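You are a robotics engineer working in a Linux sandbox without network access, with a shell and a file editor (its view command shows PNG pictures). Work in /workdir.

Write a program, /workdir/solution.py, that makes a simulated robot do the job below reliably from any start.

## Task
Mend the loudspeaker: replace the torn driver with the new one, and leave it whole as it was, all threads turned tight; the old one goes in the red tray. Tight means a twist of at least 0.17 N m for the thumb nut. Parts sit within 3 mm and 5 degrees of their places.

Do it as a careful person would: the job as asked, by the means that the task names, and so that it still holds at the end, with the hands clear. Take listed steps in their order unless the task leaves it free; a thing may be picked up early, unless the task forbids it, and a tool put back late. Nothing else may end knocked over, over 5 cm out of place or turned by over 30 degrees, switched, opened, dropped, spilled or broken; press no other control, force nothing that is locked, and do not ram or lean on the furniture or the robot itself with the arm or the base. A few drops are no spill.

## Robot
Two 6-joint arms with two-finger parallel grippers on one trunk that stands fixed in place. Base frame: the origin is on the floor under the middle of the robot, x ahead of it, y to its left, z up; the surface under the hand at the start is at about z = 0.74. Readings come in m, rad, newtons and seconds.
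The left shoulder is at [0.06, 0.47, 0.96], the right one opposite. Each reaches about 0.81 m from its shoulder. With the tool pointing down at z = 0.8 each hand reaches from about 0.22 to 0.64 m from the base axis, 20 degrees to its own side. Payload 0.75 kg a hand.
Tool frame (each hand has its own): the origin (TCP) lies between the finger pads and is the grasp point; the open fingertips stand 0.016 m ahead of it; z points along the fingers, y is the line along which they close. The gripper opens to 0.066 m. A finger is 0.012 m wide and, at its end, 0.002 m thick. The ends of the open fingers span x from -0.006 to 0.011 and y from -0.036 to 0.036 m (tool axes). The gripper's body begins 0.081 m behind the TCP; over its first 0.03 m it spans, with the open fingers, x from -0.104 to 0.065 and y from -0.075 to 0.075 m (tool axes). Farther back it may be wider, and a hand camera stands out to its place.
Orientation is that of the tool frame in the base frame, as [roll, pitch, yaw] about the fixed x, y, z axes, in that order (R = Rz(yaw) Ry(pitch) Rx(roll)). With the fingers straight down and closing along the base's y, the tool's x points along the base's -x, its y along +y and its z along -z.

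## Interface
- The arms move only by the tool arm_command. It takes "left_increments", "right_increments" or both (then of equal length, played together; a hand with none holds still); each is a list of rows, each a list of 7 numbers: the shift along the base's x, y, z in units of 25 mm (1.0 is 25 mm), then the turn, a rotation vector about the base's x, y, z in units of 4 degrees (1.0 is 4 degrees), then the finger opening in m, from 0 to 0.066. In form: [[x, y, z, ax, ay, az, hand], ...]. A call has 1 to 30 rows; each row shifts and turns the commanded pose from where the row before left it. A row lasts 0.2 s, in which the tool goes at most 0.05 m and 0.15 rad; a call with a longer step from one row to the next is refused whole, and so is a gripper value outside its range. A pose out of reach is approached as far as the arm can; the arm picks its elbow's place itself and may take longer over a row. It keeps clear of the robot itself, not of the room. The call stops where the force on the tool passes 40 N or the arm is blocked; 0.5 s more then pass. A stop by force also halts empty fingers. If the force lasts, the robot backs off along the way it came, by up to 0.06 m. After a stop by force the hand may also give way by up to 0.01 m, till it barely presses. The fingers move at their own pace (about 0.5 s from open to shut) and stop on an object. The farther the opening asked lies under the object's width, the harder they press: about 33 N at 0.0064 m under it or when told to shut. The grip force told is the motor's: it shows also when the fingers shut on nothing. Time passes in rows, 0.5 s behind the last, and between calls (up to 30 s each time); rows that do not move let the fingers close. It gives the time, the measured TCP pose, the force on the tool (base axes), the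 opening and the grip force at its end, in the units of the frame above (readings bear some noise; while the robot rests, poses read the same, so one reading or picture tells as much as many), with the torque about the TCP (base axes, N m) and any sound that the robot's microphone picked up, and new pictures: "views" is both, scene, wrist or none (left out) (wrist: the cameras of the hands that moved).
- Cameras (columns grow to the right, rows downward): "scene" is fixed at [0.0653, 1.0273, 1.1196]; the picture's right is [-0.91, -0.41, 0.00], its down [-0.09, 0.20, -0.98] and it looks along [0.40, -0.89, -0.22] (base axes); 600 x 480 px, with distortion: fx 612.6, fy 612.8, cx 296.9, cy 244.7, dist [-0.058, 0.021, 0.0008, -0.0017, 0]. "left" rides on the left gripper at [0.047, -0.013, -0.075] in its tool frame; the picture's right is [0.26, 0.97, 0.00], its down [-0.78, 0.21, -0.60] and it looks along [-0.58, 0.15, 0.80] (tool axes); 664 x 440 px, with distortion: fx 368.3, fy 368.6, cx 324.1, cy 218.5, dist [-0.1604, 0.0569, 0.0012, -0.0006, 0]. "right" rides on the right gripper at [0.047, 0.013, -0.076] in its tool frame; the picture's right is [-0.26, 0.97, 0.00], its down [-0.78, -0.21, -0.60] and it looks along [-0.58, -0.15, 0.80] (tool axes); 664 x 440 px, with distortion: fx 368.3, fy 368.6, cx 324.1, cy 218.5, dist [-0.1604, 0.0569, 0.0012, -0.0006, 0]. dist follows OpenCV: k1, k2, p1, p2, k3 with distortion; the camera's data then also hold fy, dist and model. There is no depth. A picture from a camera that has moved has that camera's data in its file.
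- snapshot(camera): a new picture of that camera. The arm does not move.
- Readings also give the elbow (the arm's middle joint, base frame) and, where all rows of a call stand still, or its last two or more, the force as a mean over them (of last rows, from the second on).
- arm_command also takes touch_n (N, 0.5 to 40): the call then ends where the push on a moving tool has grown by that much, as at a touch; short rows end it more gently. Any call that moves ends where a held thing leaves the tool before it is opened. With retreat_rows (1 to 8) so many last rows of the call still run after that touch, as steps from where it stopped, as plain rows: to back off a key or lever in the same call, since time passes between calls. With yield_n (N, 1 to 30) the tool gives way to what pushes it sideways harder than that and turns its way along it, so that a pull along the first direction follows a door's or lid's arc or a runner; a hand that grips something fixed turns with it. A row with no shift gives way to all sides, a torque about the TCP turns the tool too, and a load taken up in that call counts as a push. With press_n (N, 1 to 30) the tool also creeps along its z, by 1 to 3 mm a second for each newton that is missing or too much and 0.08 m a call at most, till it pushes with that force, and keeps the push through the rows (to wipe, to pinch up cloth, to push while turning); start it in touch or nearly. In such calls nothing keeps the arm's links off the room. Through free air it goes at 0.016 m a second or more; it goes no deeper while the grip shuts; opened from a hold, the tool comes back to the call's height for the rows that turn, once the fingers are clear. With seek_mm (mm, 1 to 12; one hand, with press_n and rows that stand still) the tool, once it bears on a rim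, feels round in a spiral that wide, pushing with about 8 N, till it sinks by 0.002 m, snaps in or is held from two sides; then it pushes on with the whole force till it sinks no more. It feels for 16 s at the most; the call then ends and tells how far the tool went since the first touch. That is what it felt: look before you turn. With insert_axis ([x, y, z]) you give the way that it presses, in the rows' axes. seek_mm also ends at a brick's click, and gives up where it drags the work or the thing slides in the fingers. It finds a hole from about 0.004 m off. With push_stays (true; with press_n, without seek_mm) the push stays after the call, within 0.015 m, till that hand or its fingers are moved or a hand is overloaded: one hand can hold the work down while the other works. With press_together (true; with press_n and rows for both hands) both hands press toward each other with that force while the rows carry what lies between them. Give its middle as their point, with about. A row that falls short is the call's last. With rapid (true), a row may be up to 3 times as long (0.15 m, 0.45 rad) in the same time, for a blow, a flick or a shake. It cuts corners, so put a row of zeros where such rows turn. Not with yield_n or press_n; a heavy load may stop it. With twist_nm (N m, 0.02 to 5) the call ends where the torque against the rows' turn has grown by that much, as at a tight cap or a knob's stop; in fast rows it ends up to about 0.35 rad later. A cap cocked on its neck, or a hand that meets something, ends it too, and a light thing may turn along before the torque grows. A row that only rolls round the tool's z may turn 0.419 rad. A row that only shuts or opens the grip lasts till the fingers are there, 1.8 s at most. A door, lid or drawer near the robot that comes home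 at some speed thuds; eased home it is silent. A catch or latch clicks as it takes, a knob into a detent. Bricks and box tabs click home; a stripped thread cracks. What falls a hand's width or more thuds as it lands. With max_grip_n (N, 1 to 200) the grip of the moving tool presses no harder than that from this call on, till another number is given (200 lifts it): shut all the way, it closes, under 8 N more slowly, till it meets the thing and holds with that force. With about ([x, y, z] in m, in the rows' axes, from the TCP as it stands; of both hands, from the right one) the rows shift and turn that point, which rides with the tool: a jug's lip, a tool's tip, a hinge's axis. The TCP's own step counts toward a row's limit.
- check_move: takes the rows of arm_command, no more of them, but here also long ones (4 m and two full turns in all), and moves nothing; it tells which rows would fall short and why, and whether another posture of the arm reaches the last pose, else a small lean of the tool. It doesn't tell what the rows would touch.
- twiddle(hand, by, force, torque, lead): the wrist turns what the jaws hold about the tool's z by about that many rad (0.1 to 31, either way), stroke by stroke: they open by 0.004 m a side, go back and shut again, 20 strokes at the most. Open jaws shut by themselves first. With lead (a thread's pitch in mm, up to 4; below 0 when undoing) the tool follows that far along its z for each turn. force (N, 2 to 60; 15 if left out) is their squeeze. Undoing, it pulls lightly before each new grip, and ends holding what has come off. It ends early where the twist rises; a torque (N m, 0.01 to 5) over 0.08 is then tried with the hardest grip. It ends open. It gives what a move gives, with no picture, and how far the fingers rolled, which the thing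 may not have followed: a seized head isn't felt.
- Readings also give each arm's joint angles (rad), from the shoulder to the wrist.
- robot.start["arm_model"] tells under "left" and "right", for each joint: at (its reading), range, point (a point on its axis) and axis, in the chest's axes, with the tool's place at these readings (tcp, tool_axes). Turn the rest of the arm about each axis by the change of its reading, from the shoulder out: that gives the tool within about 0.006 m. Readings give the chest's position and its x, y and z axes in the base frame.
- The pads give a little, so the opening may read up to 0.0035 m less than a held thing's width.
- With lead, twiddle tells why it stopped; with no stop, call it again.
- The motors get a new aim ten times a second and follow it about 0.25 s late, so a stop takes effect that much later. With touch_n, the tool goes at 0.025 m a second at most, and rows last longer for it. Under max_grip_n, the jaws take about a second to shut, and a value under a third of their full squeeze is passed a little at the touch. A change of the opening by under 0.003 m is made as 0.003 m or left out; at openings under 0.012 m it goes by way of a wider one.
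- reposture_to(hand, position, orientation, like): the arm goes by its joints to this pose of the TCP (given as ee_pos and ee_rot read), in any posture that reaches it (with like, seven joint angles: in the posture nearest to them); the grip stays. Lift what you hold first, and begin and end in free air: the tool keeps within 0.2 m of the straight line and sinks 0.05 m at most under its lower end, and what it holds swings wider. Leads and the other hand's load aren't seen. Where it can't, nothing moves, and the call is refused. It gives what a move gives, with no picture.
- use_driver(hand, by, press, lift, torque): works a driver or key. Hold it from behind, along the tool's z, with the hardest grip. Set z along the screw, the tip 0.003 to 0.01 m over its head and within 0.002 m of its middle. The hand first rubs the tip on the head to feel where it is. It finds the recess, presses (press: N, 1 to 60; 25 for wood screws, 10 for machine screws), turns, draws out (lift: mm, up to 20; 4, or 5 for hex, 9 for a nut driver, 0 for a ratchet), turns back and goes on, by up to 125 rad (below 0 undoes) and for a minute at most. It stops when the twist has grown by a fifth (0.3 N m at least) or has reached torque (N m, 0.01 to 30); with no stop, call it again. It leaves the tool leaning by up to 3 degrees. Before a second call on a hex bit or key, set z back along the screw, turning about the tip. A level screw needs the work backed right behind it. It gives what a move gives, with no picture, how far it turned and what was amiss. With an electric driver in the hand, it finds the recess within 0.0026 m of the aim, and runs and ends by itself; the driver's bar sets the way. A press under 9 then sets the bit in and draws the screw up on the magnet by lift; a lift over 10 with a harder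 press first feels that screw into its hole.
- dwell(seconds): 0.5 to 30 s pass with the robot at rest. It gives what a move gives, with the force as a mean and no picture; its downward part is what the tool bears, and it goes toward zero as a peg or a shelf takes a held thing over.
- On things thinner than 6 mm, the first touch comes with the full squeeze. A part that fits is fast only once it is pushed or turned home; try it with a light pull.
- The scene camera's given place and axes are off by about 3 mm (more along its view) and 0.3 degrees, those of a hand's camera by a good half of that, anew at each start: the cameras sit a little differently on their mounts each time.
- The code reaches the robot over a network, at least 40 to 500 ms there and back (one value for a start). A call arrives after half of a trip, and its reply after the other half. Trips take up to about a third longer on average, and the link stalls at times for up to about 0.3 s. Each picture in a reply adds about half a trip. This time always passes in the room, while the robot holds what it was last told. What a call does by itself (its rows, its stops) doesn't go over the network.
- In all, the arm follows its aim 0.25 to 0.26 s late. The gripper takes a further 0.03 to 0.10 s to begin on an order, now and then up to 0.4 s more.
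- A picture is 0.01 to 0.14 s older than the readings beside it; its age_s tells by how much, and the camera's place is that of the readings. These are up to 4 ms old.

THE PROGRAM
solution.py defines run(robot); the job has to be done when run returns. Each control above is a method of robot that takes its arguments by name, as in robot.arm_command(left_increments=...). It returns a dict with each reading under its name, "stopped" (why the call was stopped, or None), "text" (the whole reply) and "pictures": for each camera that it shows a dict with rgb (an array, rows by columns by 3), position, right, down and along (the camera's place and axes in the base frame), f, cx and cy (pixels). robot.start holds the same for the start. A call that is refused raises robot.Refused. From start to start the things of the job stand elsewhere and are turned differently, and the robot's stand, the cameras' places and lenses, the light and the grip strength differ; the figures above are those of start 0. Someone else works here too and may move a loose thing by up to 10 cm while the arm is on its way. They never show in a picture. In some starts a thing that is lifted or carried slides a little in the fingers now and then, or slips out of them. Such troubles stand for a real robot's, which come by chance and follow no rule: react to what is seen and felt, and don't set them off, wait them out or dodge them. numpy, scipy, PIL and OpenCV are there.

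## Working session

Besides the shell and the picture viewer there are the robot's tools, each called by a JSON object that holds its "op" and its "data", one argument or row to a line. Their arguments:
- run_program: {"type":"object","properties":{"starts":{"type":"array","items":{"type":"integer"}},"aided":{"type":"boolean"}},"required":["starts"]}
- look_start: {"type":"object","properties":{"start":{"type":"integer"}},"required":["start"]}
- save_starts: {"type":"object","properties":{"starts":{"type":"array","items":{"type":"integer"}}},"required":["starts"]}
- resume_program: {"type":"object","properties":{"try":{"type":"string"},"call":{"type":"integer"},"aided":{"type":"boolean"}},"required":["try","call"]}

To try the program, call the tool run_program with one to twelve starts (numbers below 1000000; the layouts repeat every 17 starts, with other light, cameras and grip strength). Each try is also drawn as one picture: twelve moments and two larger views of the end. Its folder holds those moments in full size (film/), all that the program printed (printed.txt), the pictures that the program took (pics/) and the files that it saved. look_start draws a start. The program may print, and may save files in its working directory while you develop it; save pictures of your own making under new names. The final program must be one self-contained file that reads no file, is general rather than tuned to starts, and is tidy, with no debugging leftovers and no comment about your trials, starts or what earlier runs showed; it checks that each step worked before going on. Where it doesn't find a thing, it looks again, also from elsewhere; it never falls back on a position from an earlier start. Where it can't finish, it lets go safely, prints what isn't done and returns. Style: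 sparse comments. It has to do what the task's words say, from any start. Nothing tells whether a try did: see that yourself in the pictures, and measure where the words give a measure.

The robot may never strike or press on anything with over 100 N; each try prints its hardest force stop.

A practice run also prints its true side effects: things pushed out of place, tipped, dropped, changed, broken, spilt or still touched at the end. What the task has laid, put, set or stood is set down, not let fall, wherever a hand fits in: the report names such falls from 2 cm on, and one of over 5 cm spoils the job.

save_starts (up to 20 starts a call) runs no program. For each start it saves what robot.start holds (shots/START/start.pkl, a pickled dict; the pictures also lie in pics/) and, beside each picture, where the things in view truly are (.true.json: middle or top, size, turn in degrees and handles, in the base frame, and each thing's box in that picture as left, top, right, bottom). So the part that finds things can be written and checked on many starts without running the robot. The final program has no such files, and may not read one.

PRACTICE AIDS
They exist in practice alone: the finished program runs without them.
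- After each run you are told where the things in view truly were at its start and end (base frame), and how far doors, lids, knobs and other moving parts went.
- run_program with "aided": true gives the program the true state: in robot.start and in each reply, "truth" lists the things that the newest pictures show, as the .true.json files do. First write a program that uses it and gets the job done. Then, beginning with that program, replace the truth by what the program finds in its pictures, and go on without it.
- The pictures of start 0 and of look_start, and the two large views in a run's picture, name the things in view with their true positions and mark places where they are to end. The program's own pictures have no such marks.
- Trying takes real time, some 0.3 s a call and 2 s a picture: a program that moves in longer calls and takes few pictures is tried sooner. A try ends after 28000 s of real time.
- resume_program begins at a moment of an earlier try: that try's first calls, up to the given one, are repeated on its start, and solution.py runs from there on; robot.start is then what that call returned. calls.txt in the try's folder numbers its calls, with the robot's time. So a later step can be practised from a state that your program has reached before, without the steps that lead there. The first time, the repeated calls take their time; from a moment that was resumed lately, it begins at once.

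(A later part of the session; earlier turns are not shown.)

```bash
cd /workdir && cat src/d_arm.py
```

```text
# ---------------------------------------------------------------- the arms

JOINTS = [0, 1, 3, 4, 5, 6]
DOWN = np.diag([-1.0, 1.0, -1.0])
OPEN = 0.066
PAD = np.array([2.5, 0, 11]) * MM
EASY_LOAD, MOST_LOAD = 1.0, 1.11


class Trouble(Exception):
    pass


def pointing(heading, lean=0.0):
    """Tool axes: the camera looks toward heading and the fingers lean that way from straight down."""
    return turn(Z * heading) @ turn(-Y * lean) @ DOWN


def holding(point, axes, pad=PAD):
    return pose(point - axes @ pad, axes)


def heading_of(tool):
    return np.arctan2(-tool[0, 1], tool[1, 1])


class Chain:
    """The joints of one arm, counted the same way round for both."""

    def __init__(self, model, chest):
        axes = unit(np.array(model["axis"])[JOINTS]) @ chest[:3, :3].T
        self.tool = chest @ pose(model["tcp"], Rotation.from_matrix(np.array(model["tool_axes"]).T).as_matrix())
        self.signs = np.sign([axes[0, 2], 1, 1, 1, 1, axes[5] @ self.tool[:3, 2]])
        self.zero = np.array(model["at"])[JOINTS] * self.signs
        self.axes = axes * self.signs[:, None]
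        self.points = apply(chest, np.array(model["point"])[JOINTS])
        self.shoulder, elbow, wrist = self.points[[1, 2, 4]]
        self.upper, self.fore = np.linalg.norm(elbow - self.shoulder), np.linalg.norm(wrist - elbow)
        self.wrist_in_tool = apply(inv(self.tool), wrist)

    def frames(self, q):
        """The tool's pose, and each joint's axis and a point on it."""
        where, axes, points = np.eye(4), np.empty((6, 3)), np.empty((6, 3))
        for j in range(6):
            axes[j], points[j] = where[:3, :3] @ self.axes[j], apply(where, self.points[j])
            spin = turn(self.axes[j] * (q[j] - self.zero[j]))
            where = where @ pose(self.points[j] - spin @ self.points[j], spin)
        return where @ self.tool, axes, points

    def at(self, q):
        return self.frames(q)[0]

    def jacobian(self, q):
        tool, axes, points = self.frames(q)
        return tool, np.r_[axes.T, np.cross(axes, tool[:3, 3] - points).T]

    def slack(self, tool):
        """How much farther the arm could stretch."""
        return self.upper + self.fore - np.linalg.norm(apply(tool, self.wrist_in_tool) - self.shoulder)

    def limbs(self, tool):
        """The level way toward the wrist, and where the elbow and the wrist are from the shoulder."""
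        wrist = apply(tool, self.wrist_in_tool) - self.shoulder
        out, far = unit(wrist * [1, 1, 0]), np.linalg.norm(wrist)
        fold = np.arccos(min((self.upper ** 2 + far ** 2 - self.fore ** 2) / (2 * self.upper * far), 1))
        slope = np.arcsin(wrist[2] / far) + fold
        return out, self.upper * (out * np.cos(slope) + Z * np.sin(slope)), wrist

    def load(self, tool, laden):
        """The moment of the weights about the shoulder, in kg m."""
        out, elbow, wrist = self.limbs(tool)
        return out @ (0.92 * elbow + 0.95 * wrist + (0.23 + 0.33 * laden) * (tool[:3, 3] - self.shoulder))

    def bend(self, tool):
        """The angle between the forearm and the fingers. A straight wrist can't steer."""
        _, elbow, wrist = self.limbs(tool)
        return np.arccos(np.clip(unit(wrist - elbow) @ tool[:3, 2], -1, 1))

    def azimuth(self, place):
        return np.arctan2(place[1] - self.shoulder[1], place[0] - self.shoulder[0])

    def distances(self, places):
        return np.linalg.norm((places - self.shoulder)[..., :2], axis=-1)

    def solve(self, target, q):
        q = np.array(q, float)
        for _ in range(50):
            tool, jacobian = self.jacobian(q)
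            miss = np.r_[turn_of(target[:3, :3] @ tool[:3, :3].T), target[:3, 3] - tool[:3, 3]]
            change = np.linalg.solve(jacobian.T @ jacobian + 1e-5 * np.eye(6), jacobian.T @ miss)
            q += change * min(1, 0.4 / max(np.abs(change).max(), 1e-9))
            q[2] = max(q[2], 0.22)
            if np.abs(change).max() < 1e-5:
                break
        q[5] = wrap(q[5])
        return q


class Calibration:
    """A Kalman filter over where the cabinet stands and how the arms and their cameras differ from the readings."""

    OFFSET, SAG, MOUNT, LOCAL = slice(0, 6), slice(6, 12), slice(12, 18), slice(18, 24)
    CABINET = slice(48, 52)
    LOCAL_SIGMA = np.r_[np.full(3, 0.2 * DEG), np.full(3, 0.6 * MM)]

    def __init__(self):
        arm = np.r_[np.array([0.6, 0.6, 0.8, 1.5, 1.5, 2.0]) * DEG, np.array([0, 1.5, 2, 3, 3, 0]) * DEG + 1e-6,
                    np.full(3, 0.25 * DEG), np.full(3, 2 * MM), self.LOCAL_SIGMA]
        self.state = np.zeros(52)
        self.covariance = np.diag(np.r_[arm, arm, np.ones(4)] ** 2)

    def cabinet(self, state=None):
        x, y, z, yaw = (self.state if state is None else state)[self.CABINET]
        return level((x, y, z), yaw)

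    def set_cabinet(self, place, yaw):
        self.state[self.CABINET] = np.r_[place, yaw]
        self.covariance[self.CABINET] = self.covariance[:, self.CABINET] = 0
        self.loosen_cabinet(6 * MM, 1.5 * DEG, 2 * MM)

    def loosen_cabinet(self, side, yaw, height=0.0):
        self.covariance[self.CABINET, self.CABINET] += np.diag([side, side, height, yaw]) ** 2

    def drift(self, first, keep):
        at = np.arange(first, first + 24)[self.LOCAL]
        self.state[at] *= keep
        self.covariance[at] *= keep
        self.covariance[:, at] *= keep
        self.covariance[at, at] += (1 - keep ** 2) * self.LOCAL_SIGMA ** 2

    def expect(self, function):
        """The pose that a function of the state gives, its covariance, and its slopes."""
        where = function(self.state)
        back = inv(where)
        slopes = np.array([six_of(back @ function(self.state + 1e-6 * e)) / 1e-6 for e in np.eye(52)]).T
        return where, slopes @ self.covariance @ slopes.T + spread(0.03, 0.03, 0.1, 0.1), slopes

    def learn(self, expected, found, doubt):
        where, covariance, slopes = expected
        gain = self.covariance @ slopes.T @ np.linalg.inv(covariance)
        self.state += gain @ six_of(inv(where) @ found)
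        self.covariance -= gain @ (covariance - doubt) @ gain.T
        self.covariance = (self.covariance + self.covariance.T) / 2


class Arm:
    """Moves one hand to true poses, allowing for calibration and for the joints' sag and friction."""

    WINDUP = np.array([40, 40, 70, 40, 50, 40]) * 1e-3
    JUMP = np.array([1.2, 2.5, 4, 3, 3, 3]) * 1e-3

    def __init__(self, robot, side, calibration):
        self.robot, self.side, self.calibration = robot, side, calibration
        self.first = 0 if side == "left" else 24
        self.sign = 1 if side == "left" else -1
        start = robot.start
        chest = pose(start["chest position"], Rotation.from_matrix(np.array(start["chest axes"]).T).as_matrix())
        self.chain = Chain(start["arm_model"][side], chest)
        self.q = None
        self.take(start)
        self.told_mount = inv(self.read) @ Picture(start["pictures"][side]).told
        self.opening, self.laden = OPEN, False
        self.lose_aim()

    def take(self, reply):
        self.reply = reply
        self.read = pose(reply[self.side + "_ee_pos"],
                         Rotation.from_euler("xyz", reply[self.side + "_ee_rot"]).as_matrix())
        self.width = reply[self.side + "_gripper_width"]
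        self.squeeze = reply[self.side + "_grasp_force"]
        self.force = np.array(reply.get(self.side + "_mean force", reply[self.side + "_ft_force"]))
        self.torque = np.array(reply[self.side + "_ft_torque"])
        self.stopped = reply["stopped"] or ("out of reach" if "out of reach" in reply["text"] else None)
        q = np.array(reply[self.side + "_joint angles"])[JOINTS] * self.chain.signs
        q = self.chain.solve(self.read, q)
        if self.q is not None:
            self.calibration.drift(self.first, np.exp(-0.02 - np.abs(q - self.q) @ [8, 5, 3, 3, 3, 1.5]))
        self.q = q

    def lose_aim(self):
        """After a stop the commanded pose can only be guessed, till the next reposture."""
        self.aim, self.aim_known = self.chain.at(self.q + self.band(self.q)[1]), False

    def own(self, state):
        return (self.calibration.state if state is None else state)[self.first:self.first + 24]

    def error(self, q, state=None):
        """The true tool pose in the frame of the pose that is read."""
        own = self.own(state)
        tool, axes, points = self.chain.frames(q)
        masses = np.array([tool[:3, 3], (points[2] + points[4]) / 2, points[4], *[(points[5] + tool[:3, 3]) / 2] * 3])
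        levers = (np.cross(masses - points, -Z) * axes).sum(1) / [1, 0.3, 0.3, 0.3, 0.3, 1]
        bent = self.chain.at(q + own[Calibration.OFFSET] + own[Calibration.SAG] * levers)
        return inv(tool) @ bent @ nudge(own[Calibration.LOCAL])

    def tool(self, state=None):
        return self.read @ self.error(self.q, state)

    def mount(self, state=None):
        return self.told_mount @ nudge(self.own(state)[Calibration.MOUNT])

    def camera(self, state=None):
        return self.tool(state) @ self.mount(state)

    def plan(self, target):
        """The joint readings at which the tool is truly at the target."""
        q, reading = self.q, target
        if np.linalg.norm(six_of(inv(self.read) @ target)) > 0.5:
            q = np.array([self.chain.azimuth(target[:3, 3]), 0.4, 1.4, 0, 1.3, 0])
        for _ in range(2):
            q = self.chain.solve(reading, q)
            reading = target @ inv(self.error(q))
        return self.chain.solve(reading, q)

    def reaches(self, target, slack=13 * MM):
        return self.chain.slack(target) > slack

    def within_reach(self, target, slack):
        """The target, drawn in toward the shoulder or pushed away from it where need be."""
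        out = unit((target[:3, 3] - self.chain.shoulder) * [1, 1, 0])
        target = shifted(target, out * max(0.22 - (target[:3, 3] - self.chain.shoulder) @ out, 0))
        for _ in range(200):
            target = target if self.reaches(target, slack) else shifted(target, -2 * MM * out)
        return target

    def lean_for(self, place, point, slack):
        """The least lean at which a point of the tool gets to a place."""
        heading = self.chain.azimuth(place)
        return next((lean for lean in np.arange(50) * DEG
                     if self.reaches(holding(place, pointing(heading, lean), point), slack)), np.inf)

    def call(self, control, **arguments):
        try:
            self.take(getattr(self.robot, control)(**arguments))
        except self.robot.Refused as refusal:
            raise Trouble(f"the {self.side} arm refused a move: {refusal}")
        if self.stopped:
            self.lose_aim()
            raise Trouble(f"the {self.side} arm fell short: {self.stopped}")

    def rows(self, aims, openings=None, **options):
        """Leads the commanded pose through the given poses."""
        openings = [self.opening] * len(aims) if openings is None else openings
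        self.opening = openings[-1]
        steps = []
        for a, b, opening in zip([self.aim] + aims, aims, openings):
            shift, spin = b[:3, 3] - a[:3, 3], turn_of(b[:3, :3] @ a[:3, :3].T)
            roll = np.linalg.norm(np.cross(spin, a[:3, 2])) < 1e-5
            count = int(max(np.linalg.norm(shift) / 0.048, np.linalg.norm(spin) / (0.418 if roll else 0.145))) + 1
            steps += [[*shift / count / 0.025, *spin / count / (4 * DEG), opening]] * count
        for at in range(0, len(steps), 30):
            self.call("arm_command", **{self.side + "_increments": np.array(steps[at:at + 30]).tolist()},
                      views="none", **options)
        self.aim = aims[-1]

    def band(self, q):
        """The least and the greatest lead of the command over the joints at which friction holds them still."""
        load = self.chain.load(self.chain.at(q), self.laden)
        rising = np.interp(load, [0.2, 0.9, 1.05, 1.14], [-14, -39, -51, -63])
        sinking = np.interp(load, [0.5, 0.9, 1.1], [-2, -7, -13])
        return np.array([[-2, rising, -15 - 6 * self.laden, -3, -3, -3],
                         [2, sinking, -2 - 6 * self.laden, 3, 3, 3]]) * 1e-3

    def eased(self):
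        """The command under which the arm pushes least."""
        return self.chain.at(self.q + self.band(self.q).mean(0))

    def lead(self, q, least=0.004):
        """The joint angles to command, so that the joints come to rest at q."""
        change, (low, high) = q - self.q, self.band(q)
        lag = (self.chain.solve(self.aim, self.q) - self.q).clip(low - self.WINDUP, high + self.WINDUP)
        lag[1] = max(lag[1], low[1] - 0.008)
        wanted = np.where(change > 0, high, low)
        share = np.where((wanted - lag) * change > 0, np.abs(change) / least, np.abs(change) / 0.05 - 0.5)
        return q + lag + (wanted - lag) * share.clip(0, 1)

    def reposture(self, target):
        """Goes by the joints, in free air."""
        q = self.lead(self.plan(target))
        aim = self.chain.at(q)
        self.call("reposture_to", hand=self.side, position=aim[:3, 3].tolist(),
                  like=np.insert(q * self.chain.signs, 2, 0).tolist(),
                  orientation=Rotation.from_matrix(aim[:3, :3]).as_euler("xyz").tolist())
        self.aim, self.aim_known = aim, True

    def regain_aim(self):
        if not self.aim_known:
            self.reposture(self.tool())

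    def move(self, target, opening=None, pace=0.025, most_lead=np.inf):
        """One straight move. Its first row takes up the friction, so that all joints start together."""
        if opening is not None:
            self.opening = opening
        q = self.plan(target)
        last = self.lead(q)
        first = self.q + last - q
        last[1] = max(last[1], self.q[1] - most_lead)
        start, end = self.chain.at(first), self.chain.at(last)
        shift, spin = end[:3, 3] - start[:3, 3], turn_of(inv(start) @ end)
        rolled = np.abs(last - first)[[0, 3, 5]].sum()
        wide = rolled > 1.5
        heave = (first[1] - last[1]) * (self.chain.load(self.read, self.laden) > EASY_LOAD)
        count = int(max(np.linalg.norm(shift) / pace, (wide * rolled + np.linalg.norm(spin)) / 0.13, heave / 0.02)) + 1
        aims = [pose(start[:3, 3] + t * shift,
                     self.chain.at(first + t * (last - first))[:3, :3] if wide else start[:3, :3] @ turn(t * spin))
                for t in np.linspace(0, 1, count + 1)]
        self.rows(aims + [end])

    def rolled(self, by, start):
        """Commanded poses that turn the wrist alone, clockwise from above."""
        return [start @ level((0, 0, 0), by * t) for t in np.linspace(0, 1, int(abs(by) / 0.417) + 2)[1:]]

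    def miss(self, target, point=PAD):
        """How far a point of the tool is from where the target puts it, and the tool's turn from the target."""
        tool = self.tool()
        return apply(target, point) - apply(tool, point), turn_of(target[:3, :3] @ tool[:3, :3].T)

    def errors(self, target, point, limits):
        """The turn and the shift that are missing (outward, sideways, up) in units of the limits, and their slopes."""
        ways = turn(Z * self.chain.azimuth(target[:3, 3])).T
        shift, spin = self.miss(target, point)
        tool, slopes = self.chain.jacobian(self.q)
        slopes[3:] -= cross_matrix(tool[:3, :3] @ point) @ slopes[:3]
        scale = np.kron(np.eye(2), ways) / (np.array(limits) * np.repeat([DEG, MM], 3))[:, None]
        return scale @ np.r_[spin, shift], scale @ slopes

    def correct(self, target, point, limits):
        """Moves only the joints that help, since every joint that is moved jumps a little."""
        error, slopes = self.errors(target, point, limits)
        weights = (slopes ** 2).sum(0)
        best = np.inf, None
        for used in np.array(list(np.ndindex((2,) * 6)))[1:]:
            free = slopes * used
            change = np.linalg.solve(free.T @ free + np.diag(0.01 * weights), free.T @ error)
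            cost = ((error - slopes @ change) ** 2).sum() + weights @ (used * self.JUMP ** 2 + 0.01 * change ** 2)
            if change[1] >= 0 or self.chain.load(self.read, self.laden) < MOST_LOAD:
                best = min(best, (cost, change), key=lambda option: option[0])
        change = best[1] * min(1, 0.1 / np.abs(best[1]).max())
        if np.abs(change).max() > 5e-4:
            self.rows([self.chain.at(self.lead(self.q + change, least=0.001))])

    def settle(self, target, point, limits, tries=5):
        """The limits are in degrees and millimetres."""
        for left in range(tries, -1, -1):
            error = self.errors(target, point, limits)[0]
            if max(np.hypot(*error[:2]), abs(error[2]), np.hypot(*error[3:5]), abs(error[5])) < 1:
                return True
            if left:
                self.correct(target, point, limits)
        return False

    def rise(self):
        """The joint change, and the tool's shift, for each metre that the shoulder alone lifts the tool."""
        way = self.chain.jacobian(self.q)[1][3:, 1]
        return np.eye(6)[1] / way[2], way / way[2]

    def climb(self, target, point):
        """Goes up in steps: a loaded shoulder stalls if it is led too far, and the hand then drifts inward."""
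        out, aside = turn(Z * self.chain.azimuth(target[:3, 3])) @ X, 0.5 * MM
        for _ in range(7):
            left = self.miss(target, point)[0][2]
            if left < 4 * MM:
                break
            step = shifted(target, -Z * (left - 16 * MM) * (left > 22 * MM))
            self.move(shifted(step, out * aside), pace=0.008, most_lead=0.074)
            aside = np.clip(aside + 0.7 * self.miss(step, point)[0] @ out, -5 * MM, 5 * MM)

    def sink(self, target, point=PAD, short=1 * MM, limits=(2, 2, 2, 1.2, 1.2, 1.5)):
        """Goes down in steps till the point is that close above the target, or held up. No limits, no steering."""
        if -self.miss(target, point)[0][2] > 13 * MM + max(short, 0):
            self.move(shifted(target, self.rise()[1] * (7 * MM + max(short, 0))), pace=0.012)
        gaps = []
        while len(gaps) < 14:
            gaps.append(-self.miss(target, point)[0][2])
            if gaps[-1] < short:
                return True
            back = 2 if self.force[2] > 7 else 4
            if len(gaps) >= back and gaps[-back] - gaps[-1] < 0.4 * MM * back:
                break
            down, (joints, way) = np.clip(gaps[-1] - short, 2 * MM, 4 * MM), self.rise()
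            if limits and np.abs(self.errors(shifted(target, way * gaps[-1]), point, limits)[0][2:]).max() > 1:
                self.correct(shifted(target, way * (gaps[-1] - down)), point, limits)
            else:
                self.rows([self.chain.at(self.lead(self.q - joints * down, least=0.001))])
        return False

    def holds(self, part):
        return abs(self.width - part.width) < 4 * MM

    def grip(self, opening):
        self.rows([self.aim] * 2, [opening] * 2)

    def picture(self, reply=None):
        picture = Picture((reply or self.robot.snapshot(camera=self.side))["pictures"][self.side])
        picture.cover(self.mount(), self.width)
        picture.camera = self.camera()
        return picture

    def calibrate_mount(self, picture):
        """Finds the camera's place on the hand from the fingers in its picture."""
        expected = self.calibration.expect(lambda state: inv(self.mount(state)))
        fit = Fit()
        fit.add("camera", np.eye(4), spread(1e-3, 1e-3, 1e-3, 1e-3))
        fit.add("fingers", *expected[:2], fingers_shape(self.width), on="camera")
        fit.view(picture, "camera", ["fingers"])
        fit.solve()
        if fit.share("fingers") > 0.55:
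            self.calibration.learn(expected, fit.between("camera", "fingers"), fit.doubt("camera", "fingers"))
```

```bash
cd /workdir && ls runs | grep 040; cat ctx.sh sb.sh; cat harness.py; grep -c . runs/040_start27/log.txt; grep -n "CHECKPOINT\|Trying\|TROUBLE" runs/040_start27/log.txt
```

```text
040_start18
040_start20
040_start22
040_start23
040_start24
040_start25
040_start26
040_start27
040_start30
040_start31
040_start32
040_start33
# usage: ctx.sh run pattern before after [nth]
f=/workdir/runs/$1/log.txt; n=$(grep -an "$2" $f | sed -n "${5:-1}p" | cut -d: -f1); a=$((n-$3)); [ $a -lt 1 ] && a=1
sed -n "$a,$((n+$4))p" $f | sed "s/ dq \[.*lag/ lag/; s/arm_ //; s/stops so far.*//; s/; the commanded.*//; s/ (\(left\|right\) hand)//; s/{'twist_nm': 0.12}//; s/ \(gg\|td\|nd\|ls\|rs\):[0-9./]*//g; s/jump \[[^|]*|/jump [/; s/  */ /g" | grep -av "seek\|TRUTH" | cut -c1-${W:-170}
# usage: sb.sh NNN  summary of a batch
for d in /workdir/runs/$1_*/; do echo "$(basename $d): $(grep -a CHECKPOINT $d/log.txt | tail -1 | cut -d' ' -f3-8) $(grep -a -c stopped $d/log.txt) stops; t$(grep -ao ' t[0-9]* ' $d/log.txt | tail -1)"; grep -a "^PRINT" $d/log.txt | cut -c1-150 | sed 's/^PRINT/     /'; done
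import sys, pickle, time, os, traceback
sys.path.insert(0,'/workdir')
import lib
from viz import *
LOG=open('log.txt','w')
def say(*a): print(*a,file=LOG,flush=True)
def both(*a): say('PRINT',*a); print(*a)
lib.print=both
class Rec:
    """records the replies; pictures go to PNG"""
    def __init__(s,robot): s.r=robot; s.start=robot.start; s.Refused=robot.Refused; s.n=0; s.wall={}; s.t0=time.time(); s.f=open('rec.pkl','wb'); s.dump('start',{},robot.start); s.truth=robot.start.get('truth',[]); s.known={}
    def dump(s,name,k,r):
        r=dict(r); r['pictures']={c:dict(p,rgb=cv2.imencode('.png',p['rgb'])[1]) for c,p in r.get('pictures',{}).items()}
        pickle.dump((name,k,r),s.f); s.f.flush()
    def __getattr__(s,name):
        def call(**k):
            t0=time.time(); r=getattr(s.r,name)(**k); s.wall[name]=s.wall.get(name,0)+time.time()-t0; s.n+=1; s.dump(name,k,r); s.last=r
            if r.get('truth'): s.truth=r['truth']
            h=k.get('hand') or next((x[:-11] for x in k if x.endswith('_increments')),None)
            if h and name!='check_move':
                opt={a:b for a,b in k.items() if not a.endswith('increments') and a not in('views','hand','position','orientation','like')}
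                rows=np.array(k.get(h+'_increments',[[0]*7])); d=rows.sum(0)
                extra=[l for l in r['text'].split('\n') if not l.startswith(('time_s','left_','right_','chest','left joints','right joints','truth'))]
                say(f"  #{s.n} t{r['time_s']:.0f} {name[:4]} {h[0]} n{len(rows)} d{(d[:3]*25).round(1)} r{np.linalg.norm(d[3:6])*4:.0f} {opt or ''} -> {(np.array(r[h+'_ee_pos'])*1000).round(1)} F{np.round(r.get(h+'_mean force',r[h+'_ft_force']),1)} T{r[h+'_ft_torque']} w{r[h+'_gripper_width']*1000:.1f} g{r[h+'_grasp_force']:.0f}",*extra)
            return r
        return call
    def show(s,*names):
        for t in s.truth:
            if 'centre' in t and any(n in t['name'] for n in names): say('     TRUTH',t['name'],t['centre'],t['yaw'],t['tilt'])
def hook(rec):
    os.makedirs('ov',exist_ok=True); old=lib.Bench.look; solve=lib.Fit.solve; last=[None]
    def keep(self,*a): last[0]=self; return solve(self,*a)
    lib.Fit.solve=keep
    def look(self,arm,*a,**k):
        c0=inv(arm.camera())@self.cabinet; t=time.time()
        p=old(self,arm,*a,**k); f=last[0]
        cv2.imwrite(f'ov/{rec.n:04d}.jpg',overlay(f,scale=1.5))
        say(f'  look #{rec.n} {arm.side[0]} {time.time()-t:.1f}s cab {f.share("cabinet"):.2f}/{f.support["cabinet"][1]:.0f} jump',f6(inv(c0)@inv(arm.camera())@self.cabinet),' '.join(f'{p.name[0]}{p.name.split()[-1][0]}:{p.share:.2f}/{p.sought:.0f}' for p in self.parts if p.sought>0),*[f'turns {self.turns_from_seat(p):.2f}' for p in self.nuts if p.on=='studs' and p.sought>100],*[f'\n      held {p.name} '+f6(p.where@pose(axes=DOWN))+' in cab '+f6(inv(self.cabinet)@self.place_of(p)) for p in self.parts if p.on is arm])
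        return p
    lib.Bench.look=look
    oldk=lib.Bench.seek
    def seek(self,picture,part,where,doubt):
        r=oldk(self,picture,part,where,doubt); say(f'    seek #{rec.n}',part.name,'%.2f'%r[0],f6(r[1]),'moved',f6(inv(where)@r[1])); return r
    lib.Bench.seek=seek
    oldg=lib.Job.choose_grasp
    def choose(self,arm,part,*a):
        t=time.time(); c,g,y=oldg(self,arm,part,*a)
        if g is not None:
            s=level(self.place_of(part)[:3,3],y)
            say(f'--- grasp {part.name} {arm.side} cost {c:.0f} lean {tilt_of(g@pose(axes=DOWN))/DEG:.0f} rel {heading_of(g)/DEG:.0f} heading {heading_of(s@g)/DEG:.0f} gap',round(self.clearance(part,s@g,part.width+.012)/MM,1),'slack %.0f load %.2f'%(arm.chain.slack(s@g)/MM,arm.chain.load(s@g,part.foot>0)),f'{time.time()-t:.1f}s')
        return c,g,y
    lib.Job.choose_grasp=choose
    olds=lib.Arm.sink
    def sink(self,target,point=PAD,*a,**k):
        say('    sink from',(self.miss(target,point)[0]/MM).round(1)); r=olds(self,target,point,*a,**k); say('    sink',r,(self.miss(target,point)[0]/MM).round(1)); return r
    lib.Arm.sink=sink
    oldm=lib.Arm.move
    def move(self,target,*a,**k):
        q0=self.q; oldm(self,target,*a,**k); s,r=self.miss(target); A=turn(Z*self.chain.azimuth(target[:3,3]))
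        say('      miss',(s@A/MM).round(1),(r@A/DEG).round(1),'dq',((self.q-q0)*1000).round(),'lag',((self.chain.solve(self.aim,self.q)-self.q)*1000).round(),'slack %.0f load %.2f'%(self.chain.slack(self.read)/MM,self.chain.load(self.read,self.laden)))
    lib.Arm.move=move
    oldc=lib.Arm.correct
    def correct(self,target,point,limits):
        q0=self.q; a0=self.chain.solve(self.aim,q0); e0=self.errors(target,point,[1]*6)[0]; oldc(self,target,point,limits); e=self.errors(target,point,[1]*6)[0]; a=self.chain.solve(self.aim,q0)
        say('      corr',e0.round(1),'>',e.round(1),'cmd',((a-a0)*1000).round(),'got',((self.q-q0)*1000).round(),'lag',((a-self.q)*1000).round())
    lib.Arm.correct=correct
    oldt=lib.Job.spin
    def spin(self,arm,nut,by):
        t=self.turns_from_seat(nut); c=self.cabinet; r=oldt(self,arm,nut,by); say('    spin %.2f -> %.2f miss'%(t,self.turns_from_seat(nut)),(arm.miss(self.on_nut(arm,nut),ON_AXIS*Z)[0]@turn(Z*arm.chain.azimuth(arm.read[:3,3]))/MM).round(1),'lean %.1f slack %.0f swing %.2f cab'%(np.arccos(-arm.tool()[2,2])/DEG,arm.chain.slack(arm.read)/MM,self.swing(arm,nut)),(six_of(inv(c)@self.cabinet)[[3,4,2]]/[MM,MM,DEG]).round(1)); return r
    lib.Job.spin=spin
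    oldr=lib.Job.recover
    def recover(self,part):
        try: oldr(self,part)
        finally: say('RECOVER',part.name,part.on if isinstance(part.on,str) else 'held',f6(self.place_of(part))); rec.show('cab',part.name.split()[-1])
    lib.Job.recover=recover
def checkpoint(rec,b,name):
    for o in [b]+b.arms: o.robot=None
    pickle.dump((rec.n,b),open(f'ck_{name}.pkl','wb'))
    for o in [b]+b.arms: o.robot=rec
    say(f'=== CHECKPOINT {name} at call {rec.n}, wall {time.time()-rec.t0:.0f}',{k:round(v) for k,v in rec.wall.items()})
def resume(robot,path):
    rec=Rec(robot); hook(rec); rec.n,b=pickle.load(open('/workdir/runs/'+path,'rb'))
    for o in [b]+b.arms: o.robot=rec
    for a in b.arms:
        if a.side+'_ee_pos' in robot.start: assert np.abs(a.read[:3,3]-robot.start[a.side+'_ee_pos']).max()<.004,('wrong call; want',rec.n)
    import types; new=Job(types.SimpleNamespace(start=pickle.load(open('/workdir/shots/0/start.pkl','rb')))); b.cabinet_shape=new.cabinet_shape
    for p,q in zip(b.parts,new.parts):
        for k,v in vars(q).items():
            if k not in vars(p) or k in('shape','hold','width','foot','holes','headings'): setattr(p,k,v)
    for a,c in zip(b.arms,new.arms): a.chain.upper,a.chain.fore=c.chain.upper,c.chain.fore
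    for k,v in vars(new).items():
        if k not in vars(b): setattr(b,k,v)
    return rec,b
def begin(robot):
    rec=Rec(robot); hook(rec); b=Job(rec); b.survey(); rec.show('cab','new','tray')
    for p in b.new,b.tray: say('  found',p.name,p.on,f6(p.where))
    return rec,b
def go(rec,b,first=0,last=99):
    for i,(_,step,part) in list(enumerate(b.steps()))[first:last+1]:
        say('=====',i,step.__name__,part.name)
        try: b.insist(step,part)
        except Trouble as t: both('TROUBLE in',i,step.__name__,part.name,t); rec.show('nut','cab','sleeve','guard','driver'); b.stand_clear(); return
        except Exception: both('CRASH',traceback.format_exc()); return
        rec.show('cab',part.name.split()[-1],*['tray']*(part is b.torn)); checkpoint(rec,b,str(i))
    b.stand_clear()
    both('DONE')
def resume_any(robot,pattern):
    import glob
    def off(p):
        n,b=pickle.load(open(p,'rb'))
        return max(np.abs(a.read[:3,3]-robot.start[a.side+'_ee_pos']).max() for a in b.arms)+abs(max(a.reply['time_s'] for a in b.arms)-robot.start['time_s'])*1e-4
    best=min(glob.glob('/workdir/runs/'+pattern),key=off); say('resume',best)
    return resume(robot,best[len('/workdir/runs/'):])
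982
106:=== CHECKPOINT 0 at call 56, wall 299 {'reposture_to': 10, 'arm_command': 214, 'snapshot': 52}
174:PRINT Trying again, as the right nut is not where it should be
210:=== CHECKPOINT 1 at call 107, wall 546 {'reposture_to': 12, 'arm_command': 409, 'snapshot': 90}
256:=== CHECKPOINT 2 at call 130, wall 625 {'reposture_to': 15, 'arm_command': 468, 'snapshot': 104}
295:=== CHECKPOINT 3 at call 148, wall 688 {'reposture_to': 15, 'arm_command': 519, 'snapshot': 114}
343:=== CHECKPOINT 4 at call 170, wall 761 {'reposture_to': 18, 'arm_command': 577, 'snapshot': 126}
352:=== CHECKPOINT 5 at call 171, wall 765 {'reposture_to': 18, 'arm_command': 577, 'snapshot': 129}
405:=== CHECKPOINT 6 at call 198, wall 872 {'reposture_to': 24, 'arm_command': 656, 'snapshot': 147}
481:=== CHECKPOINT 7 at call 233, wall 978 {'reposture_to': 27, 'arm_command': 737, 'snapshot': 165}
539:=== CHECKPOINT 8 at call 260, wall 1049 {'reposture_to': 27, 'arm_command': 791, 'snapshot': 180}
601:=== CHECKPOINT 9 at call 291, wall 1124 {'reposture_to': 32, 'arm_command': 845, 'snapshot': 193}
672:=== CHECKPOINT 10 at call 329, wall 1205 {'reposture_to': 32, 'arm_command': 908, 'snapshot': 207}
680:PRINT Trying again, as the right nut is not where it should be
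751:PRINT Trying again, as the right nut is not to be found
824:PRINT Trying again, as the right nut is not to be found
898:PRINT Trying again, as the right nut is not to be found
972:PRINT TROUBLE in 11 screw_on right nut the right nut is not to be found
```

```bash
cd /workdir && sed -n '140,212p' runs/040_start27/log.txt | sed "s/ dq \[.*lag/ lag/; s/arm_ //; s/  */ /g" | cut -c1-220
```

```text
 look #78 r 2.5s cab 0.83/118 jump [-0.05 -0.00 0.23 | 0.34 -0.24 -0.16] rn:0.71/171 ls:0.23/8 rs:0.49/18 gg:0.64/511 td:0.69/295 nd:0.77/125 turns 2.47
 spin 1.90 -> 2.47 miss [-1.6 -0.4 -0.8] lean 3.7 slack 17 swing 1.04 cab [ 0.3 -0.2 0.2]
 #79 t205 r n1 d[-2. -2.6 -0.2] r1 -> [412.6 -10.9 904.3] F[2.5 4. 0.5] T[-0.02, -0.05, 0.0] w36.3 g0
 corr [ 0.9 -0.4 0.1 -1.6 -0.4 -0.8] > [ 0.7 -1. 0.2 0.2 -0.8 0.1] cmd [ 0. -0. 0. -0. 16. 0.] got [-0. 2. -1. 2. 9. 3.] lag [ -0. -28. 1. -1. 1. 2.]
 #80 t212 r n26 d[1. 1.8 1.2] r0 -> [414. -11.2 905.7] F[-1.9 -3. -0.9] T[0.11, -0.01, 0.0] w36.3 g0
 look #81 r 2.8s cab 0.83/117 jump [-0.01 0.02 -0.16 | 0.09 -0.57 0.02] rn:0.69/170 rs:0.52/16 gg:0.63/489 td:0.68/291 nd:0.77/137 turns 3.09
 spin 2.47 -> 3.09 miss [-1. 0.3 -1. ] lean 3.3 slack 16 swing 1.04 cab [ 0.1 -0.5 -0.2]
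 #82 t221 r n26 d[ 1.4 -0.3 1.4] r0 -> [413.7 -10.7 905.7] F[2.8 3.4 0.8] T[-0.02, 0.03, 0.0] w35.9 g0
 look #83 r 3.0s cab 0.83/115 jump [-0.00 -0.00 0.31 | -0.14 0.18 0.25] rn:0.71/172 rs:0.47/16 gg:0.64/494 td:0.68/293 nd:0.76/133 turns 3.76
 spin 3.09 -> 3.76 miss [-0.9 -0.3 -0.4] lean 3.3 slack 16 swing 1.04 cab [-0.1 0.2 0.3]
 #84 t229 r n26 d[-0.3 0.5 0. ] r0 -> [414.4 -9.8 910.3] F[1.4 2.5 0.2] T[-0.07, 0.05, 0.0] w35.9 g0
 look #85 r 2.7s cab 0.84/113 jump [-0.02 0.01 0.02 | 0.07 -0.33 0.10] rn:0.72/169 ls:0.44/17 rs:0.56/16 gg:0.66/546 td:0.70/293 nd:0.77/126 turns 4.37
 spin 3.76 -> 4.37 miss [-2.4 -0.6 -4.6] lean 3.9 slack 16 swing 1.04 cab [ 0.1 -0.3 0. ]
 #86 t230 r n1 d[ -2.2 -2.9 -11.7] r2 -> [412.9 -11.1 907.6] F[-0.5 -0.9 0.8] T[0.07, -0.07, -0.04] w35.9 g0
 corr [ 1.1 -0.3 0.1 -2.4 -0.6 -4.6] > [ 0.9 -1.2 0.5 -0.3 -1. -1.8] cmd [ 0. 20. -0. 0. 14. -0.] got [-0. 8. -6. 3. 14. 8.] lag [-0. -8. 5. -1. -2. -1.]
 #87 t238 r n26 d[ 1.4 2.5 13.6] r2 -> [414. -10.3 911.2] F[-1.9 -2.2 -0.2] T[0.05, -0.03, 0.02] w35.9 g0
 look #88 r 2.4s cab 0.82/113 jump [-0.02 0.06 -0.08 | 0.38 0.28 -0.10] rn:0.73/168 ls:0.33/14 rs:0.45/16 gg:0.65/531 td:0.69/298 nd:0.78/137 turns 4.82
 spin 4.37 -> 4.82 miss [-1.2 -0.7 -5.3] lean 3.2 slack 14 swing 1.04 cab [ 0.4 0.3 -0.1]
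 #89 t240 r n1 d[ 0.8 -2.5 -19. ] r2 -> [413.8 -10.8 901.4] F[1. 0.2 1.9] T[-0.06, 0.01, 0.02] w35.9 g0
 corr [ 1. -1. 0.1 -1.2 -0.7 -5.3] > [ 1. -1.8 0.4 -0.6 -0.6 4.5] cmd [-4. 33. 0. -0. -0. 0.] got [-0. 15. 3. -1. -4. 5.] lag [ -3. -14. 13. 1. -11. -2.]
 #90 t246 r n26 d[ 0.2 2.9 13. ] r1 -> [414.5 -10. 901.2] F[4.1 4.8 0.3] T[-0.04, 0.04, -0.02] w35.6 g0
 look #91 r 3.0s cab 0.83/110 jump [-0.01 0.00 0.15 | 0.05 -0.19 0.19] rn:0.73/181 rs:0.53/17 gg:0.62/495 td:0.68/292 nd:0.77/130 turns 5.33
 spin 4.82 -> 5.33 miss [-1.7 -0.8 5.2] lean 2.4 slack 13 swing 1.04 cab [ 0.1 -0.1 0.2]
 #92 t248 r n1 d[-0.4 -3.9 10.1] r0 -> [412.2 -13. 903.8] F[ 1.9 2.2 -0.7] T[0.05, -0.03, 0.02] w35.6 g0
 corr [ 1. -1.8 0.1 -1.7 -0.8 5.2] > [ 1. -2.5 0.4 2.2 -0.8 2.6] cmd [ -4. -18. 0. 0. 20. 0.] got [ -0. -11. 13. 1. 10. 5.] lag [ -3. -40. -6. -1. 3. 1.]
 #93 t249 r n1 d[2.7 2.2 4.1] r1 -> [413.6 -10.9 907.4] F[ 5.3 5.6 -0.6] T[-0.06, 0.04, -0.01] w35.6 g0
 corr [ 1. -2.5 0.4 2.2 -0.8 2.6] > [ 0.9 -1.7 -0.2 -0.4 -1. -1.1] cmd [ -1. -7. 0. -0. -16. -9.] got [ 0. -1. -9. 1. -3. -9.] lag [ -4. -45. 3. -2. -9. 0.]
 #94 t256 r n26 d[-2.6 1.5 -8.3] r1 -> [415.1 -10. 911.7] F[1.6 2.7 0.9] T[-0.04, 0.04, 0.0] w35.6 g0
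 look #95 r 2.4s cab 0.83/110 jump [-0.05 0.09 0.17 | -0.45 0.06 0.58] rn:0.75/169 ls:0.39/14 rs:0.56/15 gg:0.65/527 td:0.69/302 nd:0.77/137 turns 5.35
 spin 5.33 -> 5.35 miss [-2.2 -0.1 -4.8] lean 3.1 slack 13 swing 1.04 cab [-0.3 0.2 0.2]
 #96 t258 r n1 d[ -2.3 -3. -13.5] r2 -> [413.1 -11.8 905.2] F[-2.1 -1.9 -0.9] T[0.04, -0.08, 0.02] w35.6 g0
 corr [ 1.1 -1. 0.1 -2.2 -0.1 -4.8] > [ 1. -2.4 0.4 0.7 -0.6 1.7] cmd [ 0. 23. -0. -0. 14. -0.] got [ 0. 15. -7. 1. 16. 6.] lag [ 0. -15. 10. 1. -5. 0.]
 #97 t265 r n26 d[ 1.8 2.1 11.4] r1 -> [413.4 -10.3 910.4] F[2.6 2.6 0.3] T[-0.05, 0.03, 0.0] w36.3 g0
 look #98 r 3.5s cab 0.84/111 jump [-0.17 0.06 -0.07 | -0.48 -0.26 0.10] rn:0.09/174 ls:0.21/9 rs:0.49/16 gg:0.65/518 td:0.68/305 nd:0.77/149 turns 6.01
PRINT Trying again, as the right nut is not where it should be
 #99 t267 r n2 d[0. 0. 0.] r0 -> [413.5 -10.2 910. ] F[2. 2.4 0.7] T[0.0, 0.04, -0.02] w36.3 g0
 #100 t269 r n4 d[-5.9 -7.6 31.1] r1 -> [408.2 -17.6 930.6] F[5.1 6. 0.2] T[0.09, -0.04, 0.02] w36.3 g0
 miss [1.2 0.3 0.5] [-0. -0.2 0. ] lag [ -1. -35. -8. 1. 7. 2.] slack 14 load 0.92
 look #101 r 2.5s cab 0.83/151 jump [ 0.03 -0.05 -0.16 | 0.48 0.19 -0.18] ls:0.26/20 rs:0.62/16 gg:0.71/632 td:0.74/310 nd:0.73/270
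 #102 t272 r n10 d[-12.1 -12. 0.4] r55 -> [395.5 -29.1 931.6] F[ 3.9 5.7 -0.1] T[-0.09, -0.01, -0.01] w66.0 g0
 miss [-1.2 -0.9 0.4] [ 0.1 -0.1 -0. ] lag [ -3. -45. 9. 3. -9. -3.] slack 40 load 0.86
 look #103 r 1.5s cab 0.68/332 jump [-0.02 -0.12 -0.15 | 0.55 -0.39 -0.36] ls:0.39/16 rs:0.48/7 gg:0.73/787 td:0.74/352
 seek #103 right nut 0.20 [ 0.59 -0.04 -4.83 | 411.24 -8.31 879.68] moved [ 0.59 -0.01 -0.00 | 0.29 -0.89 -1.86]
 seek #103 right nut 0.08 [-0.00 -0.00 0.00 | 395.97 -38.04 740.55] moved [-0.00 -0.00 0.00 | 0.64 0.26 0.02]
 seek #103 right nut 0.37 [-0.09 -0.02 -4.83 | 416.05 114.56 850.52] moved [-0.09 -0.02 -0.00 | -0.75 1.60 -0.02]
 seek #103 right nut 0.36 [ 0.01 0.03 -4.83 | 411.21 -7.14 851.15] moved [ 0.01 0.03 -0.00 | 1.99 2.51 0.61]
 seek #103 right nut 0.32 [ 0.15 0.01 -4.81 | 401.92 41.97 851.37] moved [ 0.15 0.01 0.01 | -1.26 -2.41 0.83]
 #104 t275 r n4 d[-37.7 -25.6 8.8] r5 -> [360.7 -55.5 944. ] F[ 2.3 3.8 -1. ] T[0.06, -0.05, 0.05] w66.0 g0
 miss [-0.6 0.3 -0.1] [-0. 0.2 0.2] lag [ 3. -36. -0. 1. 4. 1.] slack 60 load 0.80
 look #105 r 1.6s cab 0.67/297 jump [ 0.12 -0.14 -0.05 | 0.04 0.29 0.20] ls:0.35/15 rs:0.64/10 gg:0.76/852 td:0.76/416
 seek #105 right nut 0.22 [-0.07 -0.11 -4.88 | 411.03 -7.63 878.60] moved [-0.06 -0.12 0.00 | 0.27 -0.28 -2.92]
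 seek #105 right nut 0.28 [ 0.02 0.00 -0.00 | 488.72 -20.81 740.59] moved [ 0.02 0.00 -0.00 | 0.13 1.49 0.08]
 seek #105 right nut 0.38 [ 0.01 -0.01 -4.89 | 416.34 114.24 850.85] moved [ 0.01 -0.01 0.00 | -0.19 0.42 0.34]
 seek #105 right nut 0.33 [ 0.02 -0.02 -4.89 | 408.88 72.56 850.44] moved [ 0.02 -0.02 -0.00 | -0.83 -0.39 -0.07]
 seek #105 right nut 0.31 [ 0.01 -0.05 -4.88 | 407.96 -9.48 850.28] moved [ 0.01 -0.05 0.00 | -0.30 1.23 -0.23]
 #106 t278 r n5 d[-91.5 -6. -3.7] r9 -> [267.4 -62.9 944.3] F[1.7 4.3 1. ] T[-0.08, 0.04, 0.03] w66.0 g0
 miss [ 0.4 -0.3 -0.5] [ 0. 0.3 -0. ] lag [ 2. -28. -6. -0. 0. 3.] slack 112 load 0.69
 look #107 r 1.9s cab 0.69/319 jump [ 0.06 -0.22 0.10 | 0.81 0.59 0.15] ln:0.75/53 ls:0.64/6 rs:0.41/11 gg:0.79/669 td:0.72/358 nd:0.80/199
 seek #107 right nut 0.24 [-0.09 -0.10 -4.86 | 409.38 -6.52 874.43] moved [-0.09 -0.11 -0.00 | -1.55 0.73 -6.60]
 seek #107 right nut 0.23 [ 0.01 0.03 0.00 | 390.50 -170.97 739.36] moved [ 0.01 0.03 0.00 | -0.53 0.30 -0.67]
 seek #107 right nut 0.26 [ 0.01 0.01 -0.00 | 391.79 -168.37 739.65] moved [ 0.01 0.01 -0.00 | -2.64 -1.49 -0.39]
 seek #107 right nut 0.60 [ 0.01 0.00 -4.86 | 370.08 132.14 850.23] moved [ 0.01 0.00 -0.00 | 0.82 0.46 0.19]
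 seek #107 right nut 0.48 [-0.03 0.03 -4.85 | 392.09 45.88 849.86] moved [-0.03 0.03 0.00 | -2.21 0.22 -0.18]
RECOVER right nut baffle [-0.03 0.03 -4.85 | 392.09 45.88 849.86]
 TRUTH thumb nut [0.375, 0.13, 0.857] 162.0 0
 TRUTH thumb nut [0.403, 0.053, 0.851] -70.0 90
 TRUTH loudspeaker cabinet [0.42, 0.057, 0.816] -96.0 0
 TRUTH thumb nut [0.375, 0.13, 0.857] 162.0 0
 TRUTH thumb nut [0.403, 0.053, 0.851] -70.0 90
 TRUTH loudspeaker cabinet [0.42, 0.057, 0.816] -96.0 0
=== CHECKPOINT 1 at call 107, wall 546 {'reposture_to': 12, 'arm_command': 409, 'snapshot': 90}
===== 2 take_off_guard guard
 #108 t281 repo r n1 d[0 0 0] r0 -> [ 269.9 -402.1 1020.1] F[1.3 0. 1. ] T[0.05, -0.12, 0.0] w66.0 g0
```

```bash
cd /workdir && cat mont.py; ls runs/040_start27/ov | head -40 | tr '\n' ' '; python3 - <<'E'
import cv2,numpy as np
ims=[cv2.imread(f'/workdir/runs/040_start27/ov/{n:04d}.jpg') for n in (91,95,98,103)]
ims=[cv2.resize(i,(830,550)) for i in ims]
cv2.imwrite('/workdir/v/m.png',np.vstack([np.hstack(ims[:2]),np.hstack(ims[2:])]))
E
```

```text
import sys,cv2,numpy as np
def mont(out,files,cols=2,scale=1.0,crop=None):
    ims=[]
    for f in files:
        im=cv2.imread(f) if isinstance(f,str) else f
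        if crop: im=im[crop[1]:crop[3],crop[0]:crop[2]]
        if ims and not crop: im=cv2.resize(im,(ims[0].shape[1],ims[0].shape[0]))
        else: im=cv2.resize(im,None,fx=scale,fy=scale,interpolation=cv2.INTER_CUBIC if scale>1 else cv2.INTER_AREA)
        im=im.copy()
        if isinstance(f,str): cv2.putText(im,f.split('/')[-1][:-4],(3,im.shape[0]-5),0,0.45,(0,255,0),1)
        ims.append(im)
    while len(ims)%cols: ims.append(np.zeros_like(ims[0]))
    cv2.imwrite(out,np.vstack([np.hstack(ims[i:i+cols]) for i in range(0,len(ims),cols)]))
if __name__=='__main__':
    crop=None; a=sys.argv[1:]
    if a[3].count(',')==3: crop=list(map(int,a.pop(3).split(',')))
    mont(a[0],a[3:],int(a[1]),float(a[2]),crop)
0000.jpg 0004.jpg 0006.jpg 0008.jpg 0011.jpg 0013.jpg 0015.jpg 0017.jpg 0019.jpg 0021.jpg 0023.jpg 0026.jpg 0028.jpg 0030.jpg 0032.jpg 0035.jpg 0037.jpg 0043.jpg 0048.jpg 0050.jpg 0056.jpg 0059.jpg 0061.jpg 0063.jpg 0067.jpg 0069.jpg 0074.jpg 0076.jpg 0078.jpg 0081.jpg 0083.jpg 0085.jpg 0088.jpg 0091.jpg 0095.jpg 0098.jpg 0101.jpg 0103.jpg 0105.jpg 0107.jpg 
```

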